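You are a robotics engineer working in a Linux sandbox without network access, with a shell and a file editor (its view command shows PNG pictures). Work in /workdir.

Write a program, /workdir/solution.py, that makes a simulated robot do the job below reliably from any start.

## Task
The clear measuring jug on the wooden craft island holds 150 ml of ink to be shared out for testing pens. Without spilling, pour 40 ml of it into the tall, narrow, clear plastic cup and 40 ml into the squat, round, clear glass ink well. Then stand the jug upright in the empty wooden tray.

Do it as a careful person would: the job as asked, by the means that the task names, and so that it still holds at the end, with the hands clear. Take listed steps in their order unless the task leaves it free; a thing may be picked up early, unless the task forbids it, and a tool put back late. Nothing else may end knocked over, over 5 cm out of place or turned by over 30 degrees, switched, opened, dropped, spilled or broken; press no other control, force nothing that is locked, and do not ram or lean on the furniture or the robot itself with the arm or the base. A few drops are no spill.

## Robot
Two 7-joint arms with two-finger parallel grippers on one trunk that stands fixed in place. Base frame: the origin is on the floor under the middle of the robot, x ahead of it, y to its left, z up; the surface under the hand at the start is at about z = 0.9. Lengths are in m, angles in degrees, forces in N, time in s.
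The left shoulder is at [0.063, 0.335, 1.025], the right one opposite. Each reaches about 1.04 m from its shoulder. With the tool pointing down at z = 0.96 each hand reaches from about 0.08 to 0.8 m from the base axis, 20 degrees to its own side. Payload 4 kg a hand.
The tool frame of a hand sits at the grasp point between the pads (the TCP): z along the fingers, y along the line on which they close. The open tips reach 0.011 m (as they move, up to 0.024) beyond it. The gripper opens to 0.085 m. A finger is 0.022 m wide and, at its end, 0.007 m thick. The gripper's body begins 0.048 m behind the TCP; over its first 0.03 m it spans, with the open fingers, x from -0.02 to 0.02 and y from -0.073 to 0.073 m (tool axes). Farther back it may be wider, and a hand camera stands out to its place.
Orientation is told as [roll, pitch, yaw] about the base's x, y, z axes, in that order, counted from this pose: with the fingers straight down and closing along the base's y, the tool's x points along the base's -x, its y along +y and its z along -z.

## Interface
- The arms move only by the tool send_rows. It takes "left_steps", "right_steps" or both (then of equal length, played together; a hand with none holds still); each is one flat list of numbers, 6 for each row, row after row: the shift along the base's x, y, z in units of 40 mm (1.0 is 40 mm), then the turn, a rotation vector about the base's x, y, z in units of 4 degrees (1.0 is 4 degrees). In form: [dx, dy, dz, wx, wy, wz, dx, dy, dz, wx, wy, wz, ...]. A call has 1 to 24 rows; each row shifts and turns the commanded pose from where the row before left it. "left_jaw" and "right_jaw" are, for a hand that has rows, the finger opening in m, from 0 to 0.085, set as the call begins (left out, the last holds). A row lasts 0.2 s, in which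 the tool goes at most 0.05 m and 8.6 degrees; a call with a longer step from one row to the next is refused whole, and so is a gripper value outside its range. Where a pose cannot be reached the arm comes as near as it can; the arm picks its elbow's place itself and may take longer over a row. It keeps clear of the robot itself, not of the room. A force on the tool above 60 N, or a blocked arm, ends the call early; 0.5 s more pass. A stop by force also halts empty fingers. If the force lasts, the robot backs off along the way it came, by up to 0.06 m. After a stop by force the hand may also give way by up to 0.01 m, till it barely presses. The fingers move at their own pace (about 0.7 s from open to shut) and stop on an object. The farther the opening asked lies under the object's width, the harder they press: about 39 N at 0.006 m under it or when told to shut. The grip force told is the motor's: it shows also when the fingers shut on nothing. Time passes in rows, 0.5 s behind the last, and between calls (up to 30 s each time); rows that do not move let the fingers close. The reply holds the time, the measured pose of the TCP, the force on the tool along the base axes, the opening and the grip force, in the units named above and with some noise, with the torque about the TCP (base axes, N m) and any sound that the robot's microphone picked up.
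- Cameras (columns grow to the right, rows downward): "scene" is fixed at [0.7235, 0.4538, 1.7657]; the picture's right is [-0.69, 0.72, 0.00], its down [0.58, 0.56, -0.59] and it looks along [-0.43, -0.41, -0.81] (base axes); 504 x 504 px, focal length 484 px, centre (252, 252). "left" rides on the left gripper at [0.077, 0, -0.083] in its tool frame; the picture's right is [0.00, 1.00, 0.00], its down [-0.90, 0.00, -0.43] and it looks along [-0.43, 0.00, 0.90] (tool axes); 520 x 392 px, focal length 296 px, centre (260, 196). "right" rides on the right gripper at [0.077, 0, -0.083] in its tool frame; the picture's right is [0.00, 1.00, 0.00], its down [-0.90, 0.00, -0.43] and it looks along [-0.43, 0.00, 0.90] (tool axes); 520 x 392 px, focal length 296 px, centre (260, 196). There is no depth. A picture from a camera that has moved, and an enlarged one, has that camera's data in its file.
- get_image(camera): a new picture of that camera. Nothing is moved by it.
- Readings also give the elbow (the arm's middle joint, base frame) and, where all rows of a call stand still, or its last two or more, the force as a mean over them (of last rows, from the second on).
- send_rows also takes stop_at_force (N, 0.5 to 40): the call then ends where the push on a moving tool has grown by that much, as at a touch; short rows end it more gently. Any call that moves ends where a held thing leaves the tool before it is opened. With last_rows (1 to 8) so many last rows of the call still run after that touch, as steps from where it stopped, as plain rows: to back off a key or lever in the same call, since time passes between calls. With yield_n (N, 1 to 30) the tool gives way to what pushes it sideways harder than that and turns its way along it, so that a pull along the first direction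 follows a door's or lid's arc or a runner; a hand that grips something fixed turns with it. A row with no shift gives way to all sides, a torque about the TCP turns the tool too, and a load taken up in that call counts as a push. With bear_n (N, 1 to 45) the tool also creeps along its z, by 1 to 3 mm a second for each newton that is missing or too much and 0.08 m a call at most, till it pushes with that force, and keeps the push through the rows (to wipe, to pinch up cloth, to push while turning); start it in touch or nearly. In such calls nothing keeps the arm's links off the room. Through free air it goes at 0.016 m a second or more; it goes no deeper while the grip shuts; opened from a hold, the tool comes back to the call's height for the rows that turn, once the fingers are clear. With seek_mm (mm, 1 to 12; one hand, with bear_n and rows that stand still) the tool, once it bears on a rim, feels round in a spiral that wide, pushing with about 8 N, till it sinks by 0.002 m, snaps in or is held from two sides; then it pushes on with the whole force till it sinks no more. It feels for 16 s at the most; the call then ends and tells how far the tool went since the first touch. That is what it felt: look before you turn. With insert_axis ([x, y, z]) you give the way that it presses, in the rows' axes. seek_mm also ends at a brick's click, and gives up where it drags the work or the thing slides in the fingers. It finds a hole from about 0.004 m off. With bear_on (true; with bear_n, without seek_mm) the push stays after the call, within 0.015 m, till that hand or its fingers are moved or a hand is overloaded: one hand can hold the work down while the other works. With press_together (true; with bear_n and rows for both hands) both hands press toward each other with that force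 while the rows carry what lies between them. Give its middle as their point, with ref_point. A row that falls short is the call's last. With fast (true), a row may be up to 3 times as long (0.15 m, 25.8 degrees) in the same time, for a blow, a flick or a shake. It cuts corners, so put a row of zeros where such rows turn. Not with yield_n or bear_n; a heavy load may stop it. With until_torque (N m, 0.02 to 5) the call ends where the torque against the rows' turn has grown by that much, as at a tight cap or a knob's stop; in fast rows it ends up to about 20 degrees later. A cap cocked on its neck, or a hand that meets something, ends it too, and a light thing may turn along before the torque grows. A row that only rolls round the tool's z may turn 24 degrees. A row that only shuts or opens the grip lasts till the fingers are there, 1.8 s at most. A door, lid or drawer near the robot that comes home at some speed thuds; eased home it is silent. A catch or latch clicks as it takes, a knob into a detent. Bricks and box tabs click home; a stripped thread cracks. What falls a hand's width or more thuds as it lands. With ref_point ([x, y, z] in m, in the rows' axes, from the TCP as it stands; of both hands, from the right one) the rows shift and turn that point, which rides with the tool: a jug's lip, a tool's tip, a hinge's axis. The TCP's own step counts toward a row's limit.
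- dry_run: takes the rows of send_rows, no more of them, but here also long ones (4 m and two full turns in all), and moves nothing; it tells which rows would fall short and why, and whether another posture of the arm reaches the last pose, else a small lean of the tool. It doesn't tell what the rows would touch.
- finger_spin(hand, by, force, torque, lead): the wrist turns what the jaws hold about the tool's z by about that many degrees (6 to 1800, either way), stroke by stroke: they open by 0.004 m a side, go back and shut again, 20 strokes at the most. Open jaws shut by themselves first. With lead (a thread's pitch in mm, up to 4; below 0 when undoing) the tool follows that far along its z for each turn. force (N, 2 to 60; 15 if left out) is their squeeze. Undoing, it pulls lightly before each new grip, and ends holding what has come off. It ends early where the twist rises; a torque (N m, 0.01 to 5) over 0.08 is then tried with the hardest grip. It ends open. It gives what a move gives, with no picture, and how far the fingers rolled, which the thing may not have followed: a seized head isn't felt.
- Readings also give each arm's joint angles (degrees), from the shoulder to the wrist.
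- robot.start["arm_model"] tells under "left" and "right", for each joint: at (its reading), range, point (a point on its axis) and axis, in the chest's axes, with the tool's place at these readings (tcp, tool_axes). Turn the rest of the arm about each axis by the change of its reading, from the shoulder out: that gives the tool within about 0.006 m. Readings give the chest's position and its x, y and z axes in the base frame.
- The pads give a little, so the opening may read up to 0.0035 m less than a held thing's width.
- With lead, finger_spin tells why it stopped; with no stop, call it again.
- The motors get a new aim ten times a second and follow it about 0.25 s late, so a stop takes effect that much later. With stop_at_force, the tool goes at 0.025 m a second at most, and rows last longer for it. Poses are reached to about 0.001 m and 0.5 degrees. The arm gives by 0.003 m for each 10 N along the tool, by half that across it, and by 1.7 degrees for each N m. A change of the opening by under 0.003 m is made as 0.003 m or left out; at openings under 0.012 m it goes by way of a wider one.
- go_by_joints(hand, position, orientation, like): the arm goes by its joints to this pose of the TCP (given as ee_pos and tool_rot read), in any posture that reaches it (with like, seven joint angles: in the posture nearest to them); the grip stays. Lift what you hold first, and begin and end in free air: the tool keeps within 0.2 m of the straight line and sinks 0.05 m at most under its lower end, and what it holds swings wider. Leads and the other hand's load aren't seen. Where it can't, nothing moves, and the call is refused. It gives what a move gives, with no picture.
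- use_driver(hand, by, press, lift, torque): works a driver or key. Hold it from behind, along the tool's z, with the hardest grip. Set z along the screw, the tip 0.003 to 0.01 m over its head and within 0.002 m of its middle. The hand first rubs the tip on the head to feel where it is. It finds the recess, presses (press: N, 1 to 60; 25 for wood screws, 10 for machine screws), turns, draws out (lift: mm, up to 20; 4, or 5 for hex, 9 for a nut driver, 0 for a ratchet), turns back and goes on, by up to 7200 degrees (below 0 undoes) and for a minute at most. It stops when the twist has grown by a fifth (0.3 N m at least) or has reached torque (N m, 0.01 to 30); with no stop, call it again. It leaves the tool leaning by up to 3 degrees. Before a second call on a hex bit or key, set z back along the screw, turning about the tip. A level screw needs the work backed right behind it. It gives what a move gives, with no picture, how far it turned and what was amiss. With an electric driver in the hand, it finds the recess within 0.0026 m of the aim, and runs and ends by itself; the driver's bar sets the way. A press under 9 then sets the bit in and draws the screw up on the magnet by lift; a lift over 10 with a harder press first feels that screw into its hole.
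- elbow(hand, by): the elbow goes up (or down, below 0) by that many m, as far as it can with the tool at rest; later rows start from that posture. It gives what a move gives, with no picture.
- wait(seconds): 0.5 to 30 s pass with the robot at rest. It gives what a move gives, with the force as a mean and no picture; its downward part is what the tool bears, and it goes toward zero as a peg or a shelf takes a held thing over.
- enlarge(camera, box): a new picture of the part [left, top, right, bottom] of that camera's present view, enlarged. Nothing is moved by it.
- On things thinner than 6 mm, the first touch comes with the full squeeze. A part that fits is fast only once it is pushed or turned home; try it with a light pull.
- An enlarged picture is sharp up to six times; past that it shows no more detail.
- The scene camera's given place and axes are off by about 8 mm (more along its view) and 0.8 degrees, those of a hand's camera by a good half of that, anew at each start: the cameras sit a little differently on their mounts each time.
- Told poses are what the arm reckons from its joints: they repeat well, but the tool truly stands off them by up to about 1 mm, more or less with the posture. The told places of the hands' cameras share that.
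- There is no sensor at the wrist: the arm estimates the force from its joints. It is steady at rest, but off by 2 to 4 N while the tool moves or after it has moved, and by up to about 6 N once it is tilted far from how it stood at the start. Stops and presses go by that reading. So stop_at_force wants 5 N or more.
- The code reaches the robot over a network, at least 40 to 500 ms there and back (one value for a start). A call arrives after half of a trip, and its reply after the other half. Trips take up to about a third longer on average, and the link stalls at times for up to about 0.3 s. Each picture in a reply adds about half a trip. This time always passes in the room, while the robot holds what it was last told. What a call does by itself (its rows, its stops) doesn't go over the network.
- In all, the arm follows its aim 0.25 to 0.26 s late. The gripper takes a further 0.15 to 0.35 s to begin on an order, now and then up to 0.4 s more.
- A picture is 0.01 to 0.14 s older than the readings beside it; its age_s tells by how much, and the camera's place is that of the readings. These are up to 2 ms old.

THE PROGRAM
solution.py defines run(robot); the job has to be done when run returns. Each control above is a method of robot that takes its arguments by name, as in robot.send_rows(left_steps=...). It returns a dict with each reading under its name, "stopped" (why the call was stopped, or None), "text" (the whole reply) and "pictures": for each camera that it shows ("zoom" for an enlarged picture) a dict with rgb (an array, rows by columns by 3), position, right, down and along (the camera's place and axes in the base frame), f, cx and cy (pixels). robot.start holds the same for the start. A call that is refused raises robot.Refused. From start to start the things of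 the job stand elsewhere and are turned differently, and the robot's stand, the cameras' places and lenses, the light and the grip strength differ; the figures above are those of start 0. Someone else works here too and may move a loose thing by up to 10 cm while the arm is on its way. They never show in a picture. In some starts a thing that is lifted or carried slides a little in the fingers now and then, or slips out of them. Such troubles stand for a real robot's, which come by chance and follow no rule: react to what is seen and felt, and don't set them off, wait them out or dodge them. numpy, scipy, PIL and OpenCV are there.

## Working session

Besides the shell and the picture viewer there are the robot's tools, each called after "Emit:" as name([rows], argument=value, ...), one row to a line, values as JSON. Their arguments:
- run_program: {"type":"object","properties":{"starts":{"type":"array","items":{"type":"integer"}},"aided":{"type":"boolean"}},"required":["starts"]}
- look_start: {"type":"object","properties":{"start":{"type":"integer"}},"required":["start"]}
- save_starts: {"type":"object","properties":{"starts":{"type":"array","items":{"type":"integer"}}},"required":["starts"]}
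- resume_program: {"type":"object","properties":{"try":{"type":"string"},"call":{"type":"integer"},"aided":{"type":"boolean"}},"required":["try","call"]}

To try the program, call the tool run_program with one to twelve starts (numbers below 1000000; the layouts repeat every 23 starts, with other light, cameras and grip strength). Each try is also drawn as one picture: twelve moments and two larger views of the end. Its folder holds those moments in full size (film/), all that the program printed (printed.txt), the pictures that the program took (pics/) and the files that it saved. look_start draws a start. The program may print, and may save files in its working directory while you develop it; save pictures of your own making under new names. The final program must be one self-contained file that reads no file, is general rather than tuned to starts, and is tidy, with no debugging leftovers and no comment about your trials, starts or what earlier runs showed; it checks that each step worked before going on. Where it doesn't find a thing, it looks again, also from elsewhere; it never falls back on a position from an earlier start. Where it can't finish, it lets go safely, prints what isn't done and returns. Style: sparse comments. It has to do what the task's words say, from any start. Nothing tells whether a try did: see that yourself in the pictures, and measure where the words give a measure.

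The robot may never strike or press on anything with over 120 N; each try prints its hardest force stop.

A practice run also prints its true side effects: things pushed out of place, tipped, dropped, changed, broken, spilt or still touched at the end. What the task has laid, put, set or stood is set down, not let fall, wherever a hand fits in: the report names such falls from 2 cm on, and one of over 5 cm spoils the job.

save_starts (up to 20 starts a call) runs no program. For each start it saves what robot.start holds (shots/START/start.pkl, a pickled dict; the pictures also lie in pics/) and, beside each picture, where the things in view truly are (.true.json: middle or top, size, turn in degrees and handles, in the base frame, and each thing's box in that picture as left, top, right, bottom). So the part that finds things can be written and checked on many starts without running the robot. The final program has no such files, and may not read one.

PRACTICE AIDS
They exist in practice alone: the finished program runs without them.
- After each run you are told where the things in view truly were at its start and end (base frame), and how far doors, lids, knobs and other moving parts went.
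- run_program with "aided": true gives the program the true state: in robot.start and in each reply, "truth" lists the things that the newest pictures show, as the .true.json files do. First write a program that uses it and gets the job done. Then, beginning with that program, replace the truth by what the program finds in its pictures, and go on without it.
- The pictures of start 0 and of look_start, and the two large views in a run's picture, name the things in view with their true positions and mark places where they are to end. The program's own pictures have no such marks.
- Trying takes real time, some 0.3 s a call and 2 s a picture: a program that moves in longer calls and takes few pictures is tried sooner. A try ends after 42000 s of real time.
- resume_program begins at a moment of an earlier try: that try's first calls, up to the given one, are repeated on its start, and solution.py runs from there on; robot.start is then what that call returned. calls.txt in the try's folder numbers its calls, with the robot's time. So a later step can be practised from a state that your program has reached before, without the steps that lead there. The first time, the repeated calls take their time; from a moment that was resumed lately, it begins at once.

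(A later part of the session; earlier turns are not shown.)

Emit:
run_program(starts=[0,4,7,8,11,12,17,20], aided=true)

```text
start 0: the program ran to its end; ended at 51 s after 43 calls; force stops 0; side effects: none; picture: runs/008_start0/film.png
truly, at the start (base frame, m): measuring jug middle [0.447, 0.284, 0.972], turned 126.0 degrees; pen cup middle [0.523, 0.05, 0.942], turned 6.0 degrees; ink well middle [0.325, 0.09, 0.923], turned 130.0 degrees; finished work tray middle [0.369, -0.186, 0.917], turned -3.0 degrees; paste pump middle [0.415, -0.4, 1.044], slid to -0.0 (shut 0.0, open 0.013); paste dispenser middle [0.396, -0.4, 0.956], turned 90.0 degrees; swatch card middle [0.65, -0.01, 0.901], turned 0.0 degrees; ink swab middle [0.6, 0.134, 0.904], turned 90.0 degrees; paste pot middle [0.496, -0.4, 0.923], turned 0.0 degrees
truly, at the end (base frame, m): measuring jug middle [0.445, 0.285, 0.972], turned 126.0 degrees; pen cup middle [0.523, 0.05, 0.942], turned 6.0 degrees; ink well middle [0.325, 0.09, 0.923], turned 130.0 degrees; finished work tray middle [0.369, -0.186, 0.917], turned -3.0 degrees; wrapping cloth middle [0.46, 0.57, 0.9], its own corners [[0.299, 0.391, 0.9], [0.639, 0.409, 0.9], [0.621, 0.749, 0.9], [0.281, 0.731, 0.9]], 100% lying open; ink swab middle [0.6, 0.134, 0.904], turned 90.0 degrees; paste pump middle [0.415, -0.4, 1.044], slid to -0.0 (shut 0.0, open 0.013); blue ink pad middle [0.75, 0.28, 0.907], turned 90.0 degrees; paste dispenser middle [0.396, -0.4, 0.956], turned 90.0 degrees; book plate stamp middle [0.75, 0.16, 0.937], turned 90.0 degrees; swatch card middle [0.65, -0.01, 0.901], turned 0.0 degrees; paste pot middle [0.496, -0.4, 0.923], turned 0.0 degrees
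truly, parts that move: paste pump slides from 0 (shut) to 13 (open) mm: -0 at the start, -0 to -0 on the way, -0 at the end
0 (0, 0.088, 0.122) jaw 0.0205 w 0.0221 F 18.9 tilt 5 rise 0.006 [0.898, 1.057] [-0.1, -0.7, -1.1]
0 (0, 0.088, 0.122) jaw 0.0 w 0.0221 F 38.4 tilt 5 rise 0.006 [0.898, 1.058] [0.9, 0.1, -3.2]
0 (0, 0.08, 0.1335) jaw 0.0205 w 0.0218 F 18.8 tilt 5 rise 0.006 [0.898, 1.058] [1.4, -0.6, -1.1]
0 (0, 0.08, 0.1335) jaw 0.0 w 0.0218 F 38.7 tilt 0 rise 0.012 [0.911, 1.057] [1.3, 0.2, -3.9]
0 (0, 0.094, 0.108) jaw 0.0205 w 0.0221 F 19.8 tilt 5 rise 0.006 [0.898, 1.057] [0.6, -0.4, -2.3]
0 (0, 0.094, 0.108) jaw 0.0 w 0.0221 F 38.6 tilt 5 rise 0.006 [0.898, 1.058] [-0.1, 0.8, -3.0]
Tue Dec 29 14:59:09 2026 94.80433368682861

start 4: the program ran to its end; ended at 46 s after 43 calls; force stops 0; side effects: none; picture: runs/008_start4/film.png
truly, at the start (base frame, m): measuring jug middle [0.514, 0.24, 0.972], turned -164.0 degrees; pen cup middle [0.36, 0.182, 0.942], turned -48.0 degrees; ink well middle [0.533, 0.078, 0.923], turned 112.0 degrees; finished work tray middle [0.454, -0.15, 0.917], turned 138.0 degrees; paste pump middle [0.499, -0.363, 1.044], slid to -0.0 (shut 0.0, open 0.013); paste dispenser middle [0.48, -0.363, 0.956], turned 90.0 degrees; wrapping cloth middle [0.51, 0.57, 0.9], its own corners [[0.349, 0.391, 0.9], [0.689, 0.409, 0.9], [0.671, 0.749, 0.9], [0.331, 0.731, 0.9]], 100% lying open; cordless iron heat dial middle [0.465, 0.93, 0.979], turned to 0.0 degrees (shut 0.0, open 270.0); paste pot middle [0.58, -0.363, 0.923], turned 0.0 degrees
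truly, at the end (base frame, m): measuring jug middle [0.511, 0.238, 0.972], turned -164.0 degrees; pen cup middle [0.36, 0.182, 0.942], turned -48.0 degrees; ink well middle [0.533, 0.078, 0.923], turned 112.0 degrees; finished work tray middle [0.454, -0.15, 0.917], turned 138.0 degrees; ink swab middle [0.65, 0.134, 0.904], turned 90.0 degrees; paste pump middle [0.499, -0.363, 1.044], slid to -0.0 (shut 0.0, open 0.013); swatch card middle [0.7, -0.01, 0.901], turned 0.0 degrees; paste dispenser middle [0.48, -0.363, 0.956], turned 90.0 degrees; wrapping cloth middle [0.51, 0.57, 0.9], its own corners [[0.349, 0.391, 0.9], [0.689, 0.409, 0.9], [0.671, 0.749, 0.9], [0.331, 0.731, 0.9]], 100% lying open; book plate stamp middle [0.8, 0.16, 0.937], turned 90.0 degrees; blue ink pad middle [0.8, 0.28, 0.907], turned 90.0 degrees; paste pot middle [0.58, -0.363, 0.923], turned 0.0 degrees
truly, parts that move: paste pump slides from 0 (shut) to 13 (open) mm: -0 at the start, -0 to -0 on the way, -0 at the end; cordless iron heat dial turns from 0 (shut) to 270 (open) degrees: 0 at the start, 0 to 0 on the way, 0 at the end
4 (0, 0.08, 0.143) jaw 0.0205 w 0.022 F 19.7 tilt 5 rise 0.006 [0.898, 1.058] [-0.1, 0.8, -0.8]
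4 (0, 0.08, 0.143) jaw 0.0 w 0.022 F 25.2 tilt 5 rise 0.006 [0.898, 1.058] [-0.8, 0.3, -0.4]
4 (0, 0.086, 0.135) jaw 0.0205 w 0.022 F 19.8 tilt 5 rise 0.006 [0.898, 1.057] [-1.0, 0.3, -0.6]
4 (0, 0.086, 0.135) jaw 0.0 w 0.022 F 24.6 tilt 5 rise 0.005 [0.898, 1.057] [-0.9, -1.1, 0.3]
4 (0, 0.094, 0.135) jaw 0.0205 w 0.022 F 19.7 tilt 5 rise 0.006 [0.898, 1.058] [-1.5, -0.3, 0.3]
4 (0, 0.094, 0.135) jaw 0.0 w 0.022 F 24.6 tilt 5 rise 0.005 [0.898, 1.057] [-1.1, 0.2, -0.8]
Tue Dec 29 14:59:41 2026 93.40078091621399

start 7: the program ran to its end; ended at 56 s after 43 calls; force stops 0; side effects: none; picture: runs/008_start7/film.png
truly, at the start (base frame, m): measuring jug middle [0.517, 0.251, 0.972], turned 121.0 degrees; pen cup middle [0.449, 0.044, 0.942], turned -160.0 degrees; ink well middle [0.597, 0.088, 0.923], turned -72.0 degrees; finished work tray middle [0.528, -0.176, 0.917], turned -48.0 degrees; paste pump middle [0.52, -0.4, 1.044], slid to -0.0 (shut 0.0, open 0.013); paste dispenser middle [0.501, -0.4, 0.956], turned 90.0 degrees
truly, at the end (base frame, m): measuring jug middle [0.514, 0.257, 0.972], turned 121.0 degrees; pen cup middle [0.449, 0.044, 0.942], turned -160.0 degrees; ink well middle [0.597, 0.088, 0.923], turned -72.0 degrees; finished work tray middle [0.528, -0.176, 0.917], turned -48.0 degrees; wrapping cloth middle [0.56, 0.57, 0.9], its own corners [[0.399, 0.391, 0.9], [0.739, 0.409, 0.9], [0.721, 0.749, 0.9], [0.381, 0.731, 0.9]], 100% lying open; ink swab middle [0.7, 0.134, 0.904], turned 90.0 degrees; paste pump middle [0.52, -0.4, 1.044], slid to -0.0 (shut 0.0, open 0.013); paste dispenser middle [0.501, -0.4, 0.956], turned 90.0 degrees; book plate stamp middle [0.85, 0.16, 0.937], turned 90.0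 degrees; swatch card middle [0.75, -0.01, 0.901], turned 0.0 degrees
truly, parts that move: paste pump slides from 0 (shut) to 13 (open) mm: -0 at the start, -0 to -0 on the way, -0 at the end
7 (20, 0.094, 0.108) jaw 0.0205 w 0.0218 F 19.1 tilt 5 rise 0.005 [0.898, 1.057] [-2.7, -0.3, -1.9]
7 (20, 0.094, 0.108) jaw 0.0 w 0.0218 F 25.0 tilt 5 rise 0.005 [0.898, 1.057] [-1.9, -1.2, -3.2]
7 (20, 0.086, 0.128) jaw 0.0205 w 0.0215 F 19.4 tilt 5 rise 0.006 [0.898, 1.058] [-1.9, -1.0, -1.4]
7 (20, 0.086, 0.128) jaw 0.0 w 0.0215 F 24.9 tilt 5 rise 0.006 [0.898, 1.058] [-2.6, -1.2, -1.9]
7 (20, 0.08, 0.136) jaw 0.0205 w 0.0218 F 20.0 tilt 4 rise 0.004 [0.898, 1.055] [-1.7, -0.5, -1.2]
7 (20, 0.08, 0.136) jaw 0.0 w 0.0215 F 24.9 tilt 1 rise 0.011 [0.909, 1.057] [-1.6, 0.1, -5.0]
Tue Dec 29 14:59:09 2026 104.96683359146118

start 8: the program ran to its end; ended at 69 s after 43 calls; force stops 0; side effects: none; picture: runs/008_start8/film.png
truly, at the start (base frame, m): measuring jug middle [0.503, 0.285, 0.972], turned 89.0 degrees; pen cup middle [0.406, 0.109, 0.942], turned 153.0 degrees; ink well middle [0.526, 0.129, 0.923], turned -138.0 degrees; finished work tray middle [0.387, -0.098, 0.917], turned 160.0 degrees; paste pump middle [0.449, -0.36, 1.044], slid to -0.0 (shut 0.0, open 0.013); swatch card middle [0.65, -0.01, 0.901], turned 0.0 degrees; ink swab middle [0.6, 0.134, 0.904], turned 90.0 degrees; paste dispenser middle [0.43, -0.36, 0.956], turned 90.0 degrees; blue paint cake middle [0.75, -0.09, 0.908], turned 0.0 degrees; paste pot middle [0.53, -0.36, 0.923], turned 0.0 degrees; yellow paint cake middle [0.75, -0.19, 0.908], turned 0.0 degrees; wrapping cloth middle [0.46, 0.57, 0.9], its own corners [[0.299, 0.391, 0.9], [0.639,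 0.409, 0.9], [0.621, 0.749, 0.9], [0.281, 0.731, 0.9]], 100% lying open; art eraser middle [0.78, 0.03, 0.906], turned 70.0 degrees
truly, at the end (base frame, m): measuring jug middle [0.504, 0.287, 0.972], turned 89.0 degrees; pen cup middle [0.406, 0.109, 0.942], turned 153.0 degrees; ink well middle [0.526, 0.129, 0.923], turned -138.0 degrees; finished work tray middle [0.387, -0.098, 0.917], turned 160.0 degrees; wrapping cloth middle [0.46, 0.57, 0.9], its own corners [[0.299, 0.391, 0.9], [0.639, 0.409, 0.9], [0.621, 0.749, 0.9], [0.281, 0.731, 0.9]], 100% lying open; ink swab middle [0.6, 0.134, 0.904], turned 90.0 degrees; blue ink pad middle [0.75, 0.28, 0.907], turned 90.0 degrees; book plate stamp middle [0.75, 0.16, 0.937], turned 90.0 degrees; paste pump middle [0.449, -0.36, 1.044], slid to -0.0 (shut 0.0, open 0.013); swatch card middle [0.65, -0.01, 0.901], turned 0.0 degrees; paste dispenser middle [0.43, -0.36, 0.956], turned 90.0 degrees; origami sheet middle [0.88, 0.47, 0.9], its own corners [[0.816, 0.385, 0.9], [0.965, 0.406, 0.9], [0.944, 0.555, 0.901], [0.795, 0.534, 0.9]], 100% lying open; blue paint cake middle [0.75, -0.09, 0.908], turned 0.0 degrees; paste pot middle [0.53, -0.36, 0.923], turned 0.0 degrees; yellow paint cake middle [0.75, -0.19, 0.908], turned 0.0 degrees; art eraser middle [0.78, 0.03, 0.906], turned 70.0 degrees
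truly, parts that move: paste pump slides from 0 (shut) to 13 (open) mm: -0 at the start, -0 to -0 on the way, -0 at the end
8 (32, 0.094, 0.108) jaw 0.0205 w 0.0218 F 19.4 tilt 5 rise 0.005 [0.898, 1.056] [2.6, 3.0, 0.2]
8 (32, 0.094, 0.108) jaw 0.0 w 0.0218 F 25.1 tilt 5 rise 0.006 [0.898, 1.058] [3.2, -0.6, -1.4]
8 (32, 0.088, 0.126) jaw 0.0205 w 0.0215 F 20.0 tilt 5 rise 0.006 [0.898, 1.058] [0.7, -0.3, 0.3]
8 (32, 0.088, 0.126) jaw 0.0 w 0.0215 F 24.5 tilt 4 rise 0.005 [0.898, 1.056] [1.4, 1.1, -1.2]
8 (32, 0.094, 0.09) jaw 0.0205 w 0.0218 F 19.5 tilt 5 rise 0.006 [0.898, 1.058] [0.8, 0.2, 0.3]
8 (32, 0.094, 0.09) jaw 0.0 w 0.0218 F 24.3 tilt 5 rise 0.005 [0.898, 1.057] [0.2, 0.5, -1.1]
Tue Dec 29 14:59:39 2026 127.40599131584167

start 11: the program ran to its end; ended at 49 s after 43 calls; force stops 0; side effects: none; picture: runs/008_start11/film.png
truly, at the start (base frame, m): measuring jug middle [0.449, 0.201, 0.972], turned -150.0 degrees; pen cup middle [0.288, -0.033, 0.942], turned 144.0 degrees; ink well middle [0.453, -0.056, 0.923], turned -21.0 degrees; finished work tray middle [0.465, -0.261, 0.917], turned 7.0 degrees; ink swab middle [0.6, 0.084, 0.904], turned 90.0 degrees; paste dispenser middle [0.367, -0.45, 0.956], turned 90.0 degrees; paste pot middle [0.467, -0.45, 0.923], turned 0.0 degrees
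truly, at the end (base frame, m): measuring jug middle [0.444, 0.2, 0.972], turned -150.0 degrees; pen cup middle [0.288, -0.033, 0.942], turned 144.0 degrees; ink well middle [0.453, -0.056, 0.923], turned -21.0 degrees; finished work tray middle [0.465, -0.261, 0.917], turned 7.0 degrees; ink swab middle [0.6, 0.084, 0.904], turned 90.0 degrees; swatch card middle [0.65, -0.06, 0.901], turned 0.0 degrees; wrapping cloth middle [0.46, 0.52, 0.9], its own corners [[0.299, 0.341, 0.9], [0.639, 0.359, 0.9], [0.621, 0.699, 0.9], [0.281, 0.681, 0.9]], 100% lying open; book plate stamp middle [0.75, 0.11, 0.937], turned 90.0 degrees; blue ink pad middle [0.75, 0.23, 0.907], turned 90.0 degrees; paste dispenser middle [0.367, -0.45, 0.956], turned 90.0 degrees; paste pot middle [0.467, -0.45, 0.923], turned 0.0 degrees
11 (45, 0.094, 0.108) jaw 0.0205 w 0.0216 F 17.9 tilt 5 rise 0.005 [0.898, 1.057] [0.7, 0.5, -2.2]
11 (45, 0.094, 0.108) jaw 0.0 w 0.022 F 23.0 tilt 3 rise 0.008 [0.904, 1.057] [0.6, 0.2, -4.6]
11 (45, 0.088, 0.126) jaw 0.0205 w 0.0216 F 18.5 tilt 5 rise 0.006 [0.898, 1.057] [1.9, 0.9, -3.2]
11 (45, 0.088, 0.126) jaw 0.0 w 0.0216 F 23.1 tilt 2 rise 0.01 [0.907, 1.057] [1.7, 0.1, -3.2]
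11 (45, 0.094, 0.085) jaw 0.0205 w 0.022 F 18.0 tilt 5 rise 0.006 [0.898, 1.058] [0.8, 1.0, -3.1]
11 (45, 0.094, 0.085) jaw 0.0 w 0.022 F 22.8 tilt 5 rise 0.006 [0.898, 1.057] [0.6, 2.2, -2.8]
Tue Dec 29 14:59:09 2026 91.25911283493042

start 12: the program ran to its end; ended at 52 s after 43 calls; force stops 0; side effects: none; picture: runs/008_start12/film.png
truly, at the start (base frame, m): measuring jug middle [0.493, 0.234, 0.972], turned 124.0 degrees; pen cup middle [0.586, 0.076, 0.942], turned -16.0 degrees; ink well middle [0.398, -0.036, 0.923], turned -133.0 degrees; finished work tray middle [0.461, -0.275, 0.917], turned -85.0 degrees; paste pump middle [0.549, -0.471, 1.044], slid to -0.0 (shut 0.0, open 0.013)
truly, at the end (base frame, m): measuring jug middle [0.49, 0.236, 0.972], turned 124.0 degrees; pen cup middle [0.586, 0.076, 0.942], turned -16.0 degrees; ink well middle [0.398, -0.036, 0.923], turned -133.0 degrees; finished work tray middle [0.461, -0.275, 0.917], turned -85.0 degrees; wrapping cloth middle [0.56, 0.52, 0.9], its own corners [[0.399, 0.341, 0.9], [0.739, 0.359, 0.9], [0.721, 0.699, 0.9], [0.381, 0.681, 0.9]], 100% lying open; ink swab middle [0.7, 0.084, 0.904], turned 90.0 degrees; blue ink pad middle [0.85, 0.23, 0.907], turned 90.0 degrees; paste pump middle [0.549, -0.471, 1.044], slid to -0.0 (shut 0.0, open 0.013)
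truly, parts that move: paste pump slides from 0 (shut) to 13 (open) mm: -0 at the start, -0 to -0 on the way, -0 at the end
12 (60, 0.094, 0.108) jaw 0.0205 w 0.0216 F 19.7 tilt 2 rise 0.011 [0.908, 1.057] [-2.9, -1.2, -5.1]
12 (60, 0.094, 0.108) jaw 0.0 w 0.0216 F 24.6 tilt 0 rise 0.012 [0.911, 1.057] [-0.2, -1.1, -6.2]
12 (60, 0.094, 0.08) jaw 0.0205 w 0.0216 F 19.0 tilt 4 rise 0.006 [0.899, 1.058] [-3.2, -0.5, -4.9]
12 (60, 0.094, 0.08) jaw 0.0 w 0.0216 F 25.0 tilt 0 rise 0.012 [0.912, 1.057] [-2.8, -1.0, -5.9]
12 (60, 0.103, 0.11) jaw 0.0205 w 0.022 F 19.0 tilt 5 rise 0.006 [0.898, 1.058] [-4.3, 0.3, -2.8]
12 (60, 0.103, 0.11) jaw 0.0 w 0.022 F 24.8 tilt 5 rise 0.006 [0.898, 1.057] [-2.5, 0.5, -3.7]
Tue Dec 29 14:59:38 2026 97.09822845458984

start 17: the program ran to its end; ended at 52 s after 43 calls; force stops 0; side effects: none; picture: runs/008_start17/film.png
truly, at the start (base frame, m): measuring jug middle [0.508, 0.142, 0.972], turned 140.0 degrees; pen cup middle [0.48, -0.001, 0.942], turned -95.0 degrees; ink well middle [0.33, 0.121, 0.923], turned 67.0 degrees; finished work tray middle [0.42, -0.22, 0.917], turned 0.0 degrees; paste pump middle [0.439, -0.4, 1.044], slid to -0.0 (shut 0.0, open 0.013); paste dispenser middle [0.42, -0.4, 0.956], turned 90.0 degrees; paste pot middle [0.52, -0.4, 0.923], turned 0.0 degrees
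truly, at the end (base frame, m): measuring jug middle [0.504, 0.144, 0.972], turned 140.0 degrees; pen cup middle [0.48, -0.001, 0.942], turned -95.0 degrees; ink well middle [0.33, 0.121, 0.923], turned 67.0 degrees; finished work tray middle [0.42, -0.22, 0.917], turned 0.0 degrees; ink swab middle [0.65, 0.134, 0.904], turned 90.0 degrees; paste pump middle [0.439, -0.4, 1.044], slid to -0.0 (shut 0.0, open 0.013); swatch card middle [0.7, -0.01, 0.901], turned 0.0 degrees; paste dispenser middle [0.42, -0.4, 0.956], turned 90.0 degrees; blue ink pad middle [0.8, 0.28, 0.907], turned 90.0 degrees; wrapping cloth middle [0.51, 0.57, 0.9], its own corners [[0.349, 0.391, 0.9], [0.689, 0.409, 0.9], [0.671, 0.749, 0.9], [0.331, 0.731, 0.9]], 100% lying open; art eraser middle [0.83, 0.03, 0.906], turned 70.0 degrees; paste pot middle [0.52, -0.4, 0.923], turned 0.0 degrees
truly, parts that move: paste pump slides from 0 (shut) to 13 (open) mm: -0 at the start, -0 to -0 on the way, -0 at the end
17 (10, 0.084, 0.13) jaw 0.0205 w 0.0216 F 19.2 tilt 5 rise 0.006 [0.898, 1.058] [1.4, -0.9, -1.3]
17 (10, 0.084, 0.13) jaw 0.0 w 0.0216 F 24.3 tilt 5 rise 0.006 [0.898, 1.058] [0.4, -1.2, -2.4]
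17 (10, 0.09, 0.128) jaw 0.0205 w 0.022 F 18.7 tilt 5 rise 0.006 [0.898, 1.058] [1.2, -0.7, -1.0]
17 (10, 0.09, 0.128) jaw 0.0 w 0.022 F 23.3 tilt 5 rise 0.005 [0.898, 1.057] [-0.3, -1.5, 0.7]
17 (10, 0.076, 0.135) jaw 0.0205 w 0.0216 F 18.8 tilt 2 rise 0.01 [0.907, 1.058] [0.7, -0.1, -1.4]
17 (10, 0.076, 0.135) jaw 0.0 w 0.0216 F 23.5 tilt 1 rise 0.012 [0.91, 1.057] [0.6, 0.7, -1.4]
Tue Dec 29 14:59:08 2026 99.03509902954102

start 20: the program ran to its end; ended at 62 s after 43 calls; force stops 0; side effects: none; picture: runs/008_start20/film.png
truly, at the start (base frame, m): measuring jug middle [0.399, 0.254, 0.972], turned 109.0 degrees; pen cup middle [0.35, 0.045, 0.942], turned -149.0 degrees; ink well middle [0.435, 0.034, 0.923], turned -28.0 degrees; finished work tray middle [0.415, -0.17, 0.917], turned 0.0 degrees; paste pump middle [0.434, -0.35, 1.044], slid to -0.0 (shut 0.0, open 0.013); paste dispenser middle [0.415, -0.35, 0.956], turned 90.0 degrees; paste pot middle [0.515, -0.35, 0.923], turned 0.0 degrees
truly, at the end (base frame, m): measuring jug middle [0.399, 0.255, 0.972], turned 109.0 degrees; pen cup middle [0.35, 0.045, 0.942], turned -149.0 degrees; ink well middle [0.435, 0.034, 0.923], turned -28.0 degrees; finished work tray middle [0.415, -0.17, 0.917], turned 0.0 degrees; paste pump middle [0.434, -0.35, 1.044], slid to -0.0 (shut 0.0, open 0.013); ink swab middle [0.65, 0.184, 0.904], turned 90.0 degrees; wrapping cloth middle [0.51, 0.62, 0.9], its own corners [[0.349, 0.441, 0.9], [0.689, 0.459, 0.9], [0.671, 0.799, 0.9], [0.331, 0.781, 0.9]], 100% lying open; paste dispenser middle [0.415, -0.35, 0.956], turned 90.0 degrees; paste pot middle [0.515, -0.35, 0.923], turned 0.0 degrees
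truly, parts that move: paste pump slides from 0 (shut) to 13 (open) mm: -0 at the start, -0 to -0 on the way, -0 at the end
20 (45, 0.101, 0.112) jaw 0.0205 w 0.0221 F 17.3 tilt 5 rise 0.005 [0.898, 1.057] [-1.8, 1.6, -2.2]
20 (45, 0.101, 0.112) jaw 0.0 w 0.0221 F 42.7 tilt 0 rise 0.012 [0.911, 1.057] [-1.9, 0.0, -3.3]
20 (45, 0.087, 0.1) jaw 0.0205 w 0.0216 F 4.1 tilt 5 rise 0.005 [0.898, 1.057] [-2.3, 0.6, -1.7]
20 (45, 0.087, 0.1) jaw 0.0 w 0.0216 F 42.4 tilt 0 rise 0.012 [0.91, 1.057] [-1.2, -0.2, -4.0]
20 (45, 0.092, 0.132) jaw 0.0205 w 0.0216 F 17.5 tilt 5 rise 0.006 [0.898, 1.058] [-1.2, -0.2, -2.7]
20 (45, 0.092, 0.132) jaw 0.0 w 0.0216 F 43.1 tilt 0 rise 0.012 [0.91, 1.057] [-2.9, 1.4, -4.9]
Tue Dec 29 14:59:40 2026 111.37295794487
```

```bash
cd /workdir && ls -la && wc -l src/*.py *.py
```

```text
total 128
drwxr-xr-x  8 agent agent  4096 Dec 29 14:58 .
drwxr-xr-x 22 root  root   4096 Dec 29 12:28 ..
-rw-r--r--  1 agent agent  4268 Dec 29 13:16 cal0.py
-rw-r--r--  1 agent agent   460 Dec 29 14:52 dev.py
-rw-r--r--  1 agent agent  5153 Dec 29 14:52 exp1.py
-rw-r--r--  1 agent agent  1960 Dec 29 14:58 exp2.py
-rw-r--r--  1 agent agent  1108 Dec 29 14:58 exp_common.py
-rw-r--r--  1 agent agent  2203 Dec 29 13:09 explore_lib.py
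-rw-r--r--  1 agent agent  1800 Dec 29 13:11 kin.py
-rw-r--r--  1 agent agent   289 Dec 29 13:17 meas0.py
-rw-r--r--  1 agent agent   597 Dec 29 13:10 mont.py
drwxr-xr-x  2 agent agent  4096 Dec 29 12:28 pics
-rw-r--r--  1 agent agent  3262 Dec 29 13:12 plan.py
-rw-r--r--  1 agent agent  1183 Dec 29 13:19 pourlib.py
-rw-r--r--  1 agent agent   875 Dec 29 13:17 rect.py
drwxr-xr-x 17 agent agent  4096 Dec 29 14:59 runs
drwxr-xr-x 25 agent agent  4096 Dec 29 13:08 shots
-rw-r--r--  1 agent agent 18171 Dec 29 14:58 solution.py
drwxr-xr-x  2 agent agent  4096 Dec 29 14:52 src
drwxr-xr-x  3 agent agent  4096 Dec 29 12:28 start0
-rw-r--r--  1 agent agent   437 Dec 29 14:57 tags.py
drwxr-xr-x  2 agent agent  4096 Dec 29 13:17 tmp
-rw-r--r--  1 agent agent  2455 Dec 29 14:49 tplan.py
-rw-r--r--  1 agent agent   690 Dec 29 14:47 trk.py
-rw-r--r--  1 agent agent   383 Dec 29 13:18 vol.py
   68 src/a_geom.py
   95 src/b_arm.py
   94 src/c_plan.py
   98 src/d_robot.py
   80 cal0.py
   10 dev.py
   72 exp1.py
   32 exp2.py
   18 exp_common.py
   46 explore_lib.py
   38 kin.py
    9 meas0.py
   12 mont.py
   60 plan.py
   22 pourlib.py
   14 rect.py
  415 solution.py
    9 tags.py
   38 tplan.py
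   14 trk.py
    7 vol.py
 1251 total
```

```bash
cd /workdir && cat src/a_geom.py src/b_arm.py src/c_plan.py src/d_robot.py
```

```text
"""Share ink from a jug between a pen cup and an ink well, then stand the jug in the tray.

One hand carries the jug by its handle; the other hand's camera reads the ink level.
Lengths are in m, angles in radians unless a name says otherwise, amounts in ml.
"""
import cv2
import numpy as np
from scipy import ndimage
from scipy.optimize import least_squares
from scipy.spatial.transform import Rotation

rad = np.radians
TABLE = 0.9
UP = np.array([0.0, 0.0, 1.0])
TOOL_ZERO = np.diag([-1.0, 1.0, -1.0])
CAMERA_AT = np.array([0.077, 0.0, -0.083])
CAMERA_AXES = np.array([[0, 1, 0], [-0.9029, 0, -0.4299], [-0.4299, 0, 0.9029]]).T

# Jug frame: origin under the middle of its floor, x toward the handle.
LIP = np.array([-0.072, 0.0, 0.141])
GRIP = np.array([0.094, 0.0, 0.108])


class Failed(Exception):
    """A step of the job could not be done."""


def unit(v):
    return v / np.linalg.norm(v, axis=-1, keepdims=True)


def wrap(angle):
    return (angle + np.pi) % (2 * np.pi) - np.pi


def heading(angle):
    angle = np.asarray(angle, float)
    return np.stack([np.cos(angle), np.sin(angle), 0 * angle], -1)


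def spin(axis, angle):
    """Rotation matrices about one unit axis for any array of angles."""
    k = np.cross(np.eye(3), axis)
    angle = np.asarray(angle, float)[..., None, None]
    return np.eye(3) + np.sin(angle) * k + (1 - np.cos(angle)) * (k @ k)


def turn_of(R):
    return Rotation.from_matrix(R).as_rotvec()


def apply(R, v):
    return (R @ np.asarray(v)[..., None])[..., 0]


def transpose(R):
    return np.swapaxes(R, -1, -2)


def eased(n):
    t = np.arange(1, n + 1) / n
    return t * t * (3 - 2 * t)


def jug_axes(yaw, tilt):
    return spin(UP, yaw) @ spin([0, -1, 0], tilt)


# ---------------------------------------------------------------- arms

HAND_BALLS = np.array([
    [0, .048, 0, .014], [0, -.048, 0, .014], [0, .055, -.04, .02], [0, -.055, -.04, .02],
    [0, .05, -.07, .025], [0, -.05, -.07, .025], [0, 0, -.085, .04], [0, 0, -.125, .045],
    [0, 0, -.17, .048], [0, 0, -.22, .048], [0, 0, -.27, .05], [0, 0, -.31, .058],
    [.083, 0, -.097, .033], [.055, .025, -.16, .03], [.055, -.025, -.16, .03]])
ARM_RADII = np.r_[HAND_BALLS[:, 3], np.full(10, 0.06)]


class Arm:
    """Kinematics of one arm; every method takes whole batches of postures."""

    def __init__(self, start, hand):
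        model = start["arm_model"][hand]
        chest = np.array(start["chest position"])
        self.rest = rad(model["at"])
        self.low, self.high = rad(model["range"]).T
        self.low[3] = rad(12)  # a straight elbow is as bad as a limit
        self.points = np.array(model["point"]) + chest
        self.axes = unit(np.array(model["axis"]))
        self.tcp = np.array(model["tcp"]) + chest
        self.tool = Rotation.from_matrix(np.array(model["tool_axes"]).T).as_matrix()

    def forward(self, q):
        R, t = np.eye(3), np.zeros(q.shape[:-1] + (3,))
        points, axes = [], []
        for i in range(7):
            points.append(R @ self.points[i] + t)
            R = R @ spin(self.axes[i], q[..., i] - self.rest[i])
            axes.append(R @ self.axes[i])
            t = points[-1] - R @ self.points[i]
        return R @ self.tcp + t, R @ self.tool, np.stack(points, -2), np.stack(axes, -2)

    def solve(self, q, p, R, rounds):
        """Least joint motion toward the poses, as the arm's own controller moves."""
        for k in range(rounds + 1):
            at, axes_now, points, axes = self.forward(q)
            error = np.c_[p - at, 0.3 * turn_of(R @ transpose(axes_now))]
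            miss = np.linalg.norm(error, axis=1)
            if k == rounds:
                return q, miss
            error *= np.minimum(1, 0.15 / (miss + 1e-9))[:, None]
            J = np.concatenate([np.cross(axes, at[:, None] - points), 0.3 * axes], 2)
            step = apply(J, np.linalg.solve(transpose(J) @ J + 2e-4 * np.eye(6), error[..., None])[..., 0])
            q = np.clip(q + step / np.maximum(1, np.abs(step).max(1) / 0.4)[:, None], self.low, self.high)

    def slack(self, q):
        return np.minimum(q - self.low, self.high - q).min(-1)

    def postures(self, p, R, also=None):
        """Elbow-up postures for the poses: (index of the pose, posture)."""
        side = self.axes[0, 2]
        wrist = p - 0.31 * R[:, :, 2] - self.points[1]
        seeds = []
        for swivel in (-0.7, 0, 0.7):
            for roll, bend in ((0, 1.2), (1.6, 1.0), (-1.6, 1.0), (1.6, -1.0), (-1.6, -1.0)):
                for twist in (-1.7, 1.7):
                    seed = np.tile([0, 0.5, swivel, 1.3, roll, bend, twist], (len(p), 1))
                    seed[:, 0] = side * np.arctan2(wrist[:, 1], wrist[:, 0]) + 0.7 * swivel
                    seeds.append(seed)
        if also is not None:
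            seeds.append(np.tile(also, (len(p), 1)))
        which = np.tile(np.arange(len(p)), len(seeds))
        q, miss = self.solve(np.concatenate(seeds), p[which], R[which], 22)
        good = (miss < 5e-4) & (self.forward(q)[2][:, 3, 2] > 1.2)
        which, q = which[good], q[good]
        first = np.unique(np.c_[which, np.round(q / 0.6)], axis=0, return_index=True)[1]
        return which[first], q[first]

    def balls(self, q):
        """Middles of the balls (ARM_RADII) that cover the arm."""
        p, R, points, _ = self.forward(q)
        hand = p[..., None, :] + HAND_BALLS[:, :3] @ transpose(R)
        share = np.linspace(0, 1, 6)[:5, None]
        links = [points[..., a, None, :] * (1 - share) + points[..., b, None, :] * share
                 for a, b in ((1, 3), (3, 5))]
        return np.concatenate([hand] + links, -2)


def room_gap(balls, radii, posts):
    """Least gap to the table, the robot's mast and upright posts (x, y, radius, top)."""
    x, y, z = np.moveaxis(balls, -1, 0)
    gap = np.minimum(z - TABLE, np.hypot(x, y) - 0.05)
    for px, py, radius, top in posts:
        aside, above = np.hypot(x - px, y - py) - radius, z - top
        gap = np.minimum(gap, np.hypot(np.maximum(aside, 0), np.maximum(above, 0)))
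    return (gap - radii).min(-1)


def ball_gap(a, a_radii, b, b_radii):
    square = (a * a).sum(-1)[..., None] + (b * b).sum(-1) - 2 * a @ b.T
    return (np.sqrt(np.maximum(square, 0)) - a_radii[:, None] - b_radii).min((-1, -2))


# ---------------------------------------------------------------- planning
# A jug state is [x, y, z, yaw, tilt], with x, y, z the place of its lip.

CARRY_TILT = rad(48)
FULL_TILT = rad(79)
_ring = heading(np.arange(12) * np.pi / 6)
JUG_SKIN = np.concatenate([_ring * r + UP * z for r, z in ((.05, 0), (.053, .04), (.055, .075), (.057, .11), (.06, .145))]
                          + [[LIP, [.094, 0, .03]]])
JUG_BALLS = np.array([[0, 0, .03], [0, 0, .075], [0, 0, .12]])
JUG_RADII = np.array([.06, .06, .07])


class Hold:
    """The tool's pose in the jug's frame (one, or a batch)."""

    def __init__(self, p, R):
        self.p, self.R = p, R

    @classmethod
    def on_handle(cls, lean, side):
        R = spin([0, 1, 0], lean) @ TOOL_ZERO @ spin(UP, np.where(np.asarray(side) > 0, np.pi, 0))
        return cls(GRIP - 0.004 * R[..., 2], R)

    def __getitem__(self, index):
        return Hold(self.p[index], self.R[index])

    def tool(self, state):
        axes = jug_axes(state[..., 3], state[..., 4])
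        return state[..., :3] + apply(axes, self.p - LIP), axes @ self.R


def jug_points(state, points):
    return state[..., None, :3] + (points - LIP) @ transpose(jug_axes(state[..., 3], state[..., 4]))


def standing(place, yaw, floor=TABLE):
    yaw = np.asarray(yaw, float)
    lip = np.array([place[0], place[1], floor]) + apply(jug_axes(yaw, 0), LIP)
    return np.concatenate([lip, yaw[..., None], 0 * yaw[..., None]], -1)


def pouring(vessel, yaw, tilt):
    """The lip just over the vessel's mouth, no lower than the jug's foot allows."""
    yaw, tilt = np.broadcast_arrays(np.asarray(yaw, float), np.asarray(tilt, float))
    lip = np.r_[vessel.place, 0] + vessel.set_back * heading(yaw)
    foot = 0.010 + LIP[2] * np.cos(tilt) - 0.022 * np.sin(tilt)
    lip[..., 2] = TABLE + np.maximum(foot, vessel.height + vessel.lip_gap + 0.06 * np.maximum(rad(64) - tilt, 0))
    return np.concatenate([lip, yaw[..., None], tilt[..., None]], -1)


def smooth(x):
    x = np.clip(x, 0, 1)
    return x * x * (3 - 2 * x)


def carry(arm, hold, a, b, rise, pull, share):
    """States from a to b (batches): up first, down last, the wrist bowed toward the shoulder by pull."""
    def wrist(state):
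        p, R = hold.tool(state)
        return p - 0.31 * R[..., 2]

    share = np.asarray(share)[:, None, None]
    over = smooth((share - 0.06) / 0.88)
    path = a * (1 - over) + b * over
    goal = wrist(a) * (1 - over) + wrist(b) * over
    goal += pull[:, None] * 4 * over * (1 - over) * unit((arm.points[1] - goal) * [1, 1, 0])
    path[..., :3] += goal - wrist(path)
    lowest = jug_points(path, JUG_SKIN[:12])[..., 2].min(-1)
    arch = smooth(np.minimum(share, 1 - share)[..., 0] / 0.33)
    floor = np.minimum(lowest[0], lowest[-1]) if len(share) > 1 else lowest
    path[..., 2] += np.maximum(floor - lowest, 0) + np.maximum(TABLE + rise - np.maximum(lowest, floor), 0) * arch
    return np.swapaxes(path, 0, 1)


def jug_gap(states, posts):
    skin = jug_points(states, JUG_SKIN)
    gap = np.full(skin.shape[:-1], 1.0)
    for x, y, radius, top in posts:
        aside, above = np.hypot(skin[..., 0] - x, skin[..., 1] - y) - radius, skin[..., 2] - top
        gap = np.minimum(gap, np.hypot(np.maximum(aside, 0), np.maximum(above, 0)))
    return gap.min(-1)


def follow(arm, q, hold, path, posts):
    """Run jug paths (batch, step, state) through the arm; gives end postures and a fault cost."""
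    cost = np.zeros(len(q))
    for k in range(path.shape[1]):
        before = q
        q, miss = arm.solve(q, *hold.tool(path[:, k]), 2)
        fault = np.maximum.reduce([(rad(14) - arm.slack(q)) / rad(10), miss / 0.003 - 0.3,
                                   np.abs(q - before).max(1) / 0.5 - 0.5,
                                   (0.03 - room_gap(arm.balls(q), ARM_RADII, posts)) / 0.02])
        cost = np.maximum(cost, fault)
    return q, cost
# ---------------------------------------------------------------- moving

OTHER = {"left": "right", "right": "left"}


def camera_pose(eye, target, down):
    """Tool poses that put the hand's camera at eye, aimed at target."""
    along = unit(target - eye)
    right = unit(np.cross(down, along))
    R = np.stack([right, np.cross(along, right), along], -1) @ CAMERA_AXES.T
    return eye - R @ CAMERA_AT, R


class Body:
    """The robot, with the bookkeeping that its calls need."""

    def __init__(self, robot):
        self.robot = robot
        self.state = robot.start
        self.arms = {hand: Arm(robot.start, hand) for hand in OTHER}
        self.aim = {hand: self.pose(hand) for hand in OTHER}
        self.random = np.random.default_rng(0)

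    def pose(self, hand):
        turn = Rotation.from_euler("xyz", self.state[hand + "_tool_rot"], degrees=True)
        return np.array(self.state[hand + "_ee_pos"]), turn.as_matrix() @ TOOL_ZERO

    def joints(self, hand):
        return rad(self.state[hand + "_joint angles"])

    def balls(self, hand):
        return self.arms[hand].balls(self.joints(hand))

    def rows(self, hand, poses, **options):
        """One row for each pose; gives the reason if the motion was stopped."""
        steps, (p0, R0) = [], self.aim[hand]
        for p, R in poses:
            steps.append(np.r_[(p - p0) / 0.04, turn_of(R @ R0.T) / rad(4)])
            p0, R0 = p, R
        for k in range(0, len(steps), 24):
            self.state = self.robot.send_rows(**{hand + "_steps": np.ravel(steps[k:k + 24]).tolist()}, **options)
            if self.state["stopped"] or "out of reach" in self.state["text"]:
                self.aim[hand] = self.pose(hand)
                return self.state["stopped"] or "out of reach"
        self.aim[hand] = (p0, R0)
        return None

    def line(self, hand, p, R=None, step=0.02, **options):
        p0, R0 = self.aim[hand]
        turn = np.zeros(3) if R is None else turn_of(R @ R0.T)
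        count = int(1.5 * max(np.linalg.norm(p - p0) / step, np.linalg.norm(turn) / rad(7))) + 1
        return self.rows(hand, [(p0 + (p - p0) * t, Rotation.from_rotvec(turn * t).as_matrix() @ R0)
                                for t in eased(count)], **options)

    def jaw(self, hand, opening):
        self.rows(hand, [self.aim[hand]], **{hand + "_jaw": opening})
        return self.state[hand + "_grip_width"]

    def gap(self, hand, q, posts):
        balls = self.arms[hand].balls(q)
        return np.minimum(room_gap(balls, ARM_RADII, posts),
                          ball_gap(balls, ARM_RADII, self.balls(OTHER[hand]), ARM_RADII) - 0.02)

    def route(self, hand, goal, posts):
        """Postures that lead to goal, straight or by one stop, clear of everything; None if there are none."""
        arm, now = self.arms[hand], self.joints(hand)
        need = min(0.03, self.gap(hand, np.array([now, goal]), posts).min() - 0.003)

        def clear(a, b):
            count = int(np.abs(b - a).max() / 0.1) + 2
            return self.gap(hand, np.linspace(a, b, count), posts).min(0) > need

        if clear(now, goal):
            return [goal]
        share = self.random.uniform(0.1, 0.9, (90, 1))
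        stops = now + (goal - now) * share + self.random.normal(size=(90, 7)) * [.4, .3, .3, .3, .4, .4, 0] - [0, .2, 0, 0, 0, 0, 0]
        stops = np.clip(stops, arm.low + 0.15, arm.high - 0.15)
        stops = stops[clear(np.tile(now, (90, 1)), stops) & clear(stops, np.tile(goal, (90, 1)))]
        if not len(stops):
            return None
        return [stops[np.argmin(np.abs(stops - now).max(1) + np.abs(stops - goal).max(1))], goal]

    def swing(self, hand, goal, posts):
        """Go to a posture by the joints; tells whether the arm got there."""
        for q in self.route(hand, goal, posts) or []:
            p, R, _, _ = self.arms[hand].forward(q)
            angles = Rotation.from_matrix(R @ TOOL_ZERO).as_euler("xyz", degrees=True)
            try:
                self.state = self.robot.go_by_joints(hand=hand, position=p.tolist(), orientation=angles.tolist(),
                                                     like=np.degrees(q).tolist())
            except self.robot.Refused:
                return False
            self.aim[hand] = self.pose(hand) if self.state["stopped"] else (p, R)
            if self.state["stopped"]:
                return False
        return np.linalg.norm(self.pose(hand)[0] - self.arms[hand].forward(goal)[0]) < 0.005
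```

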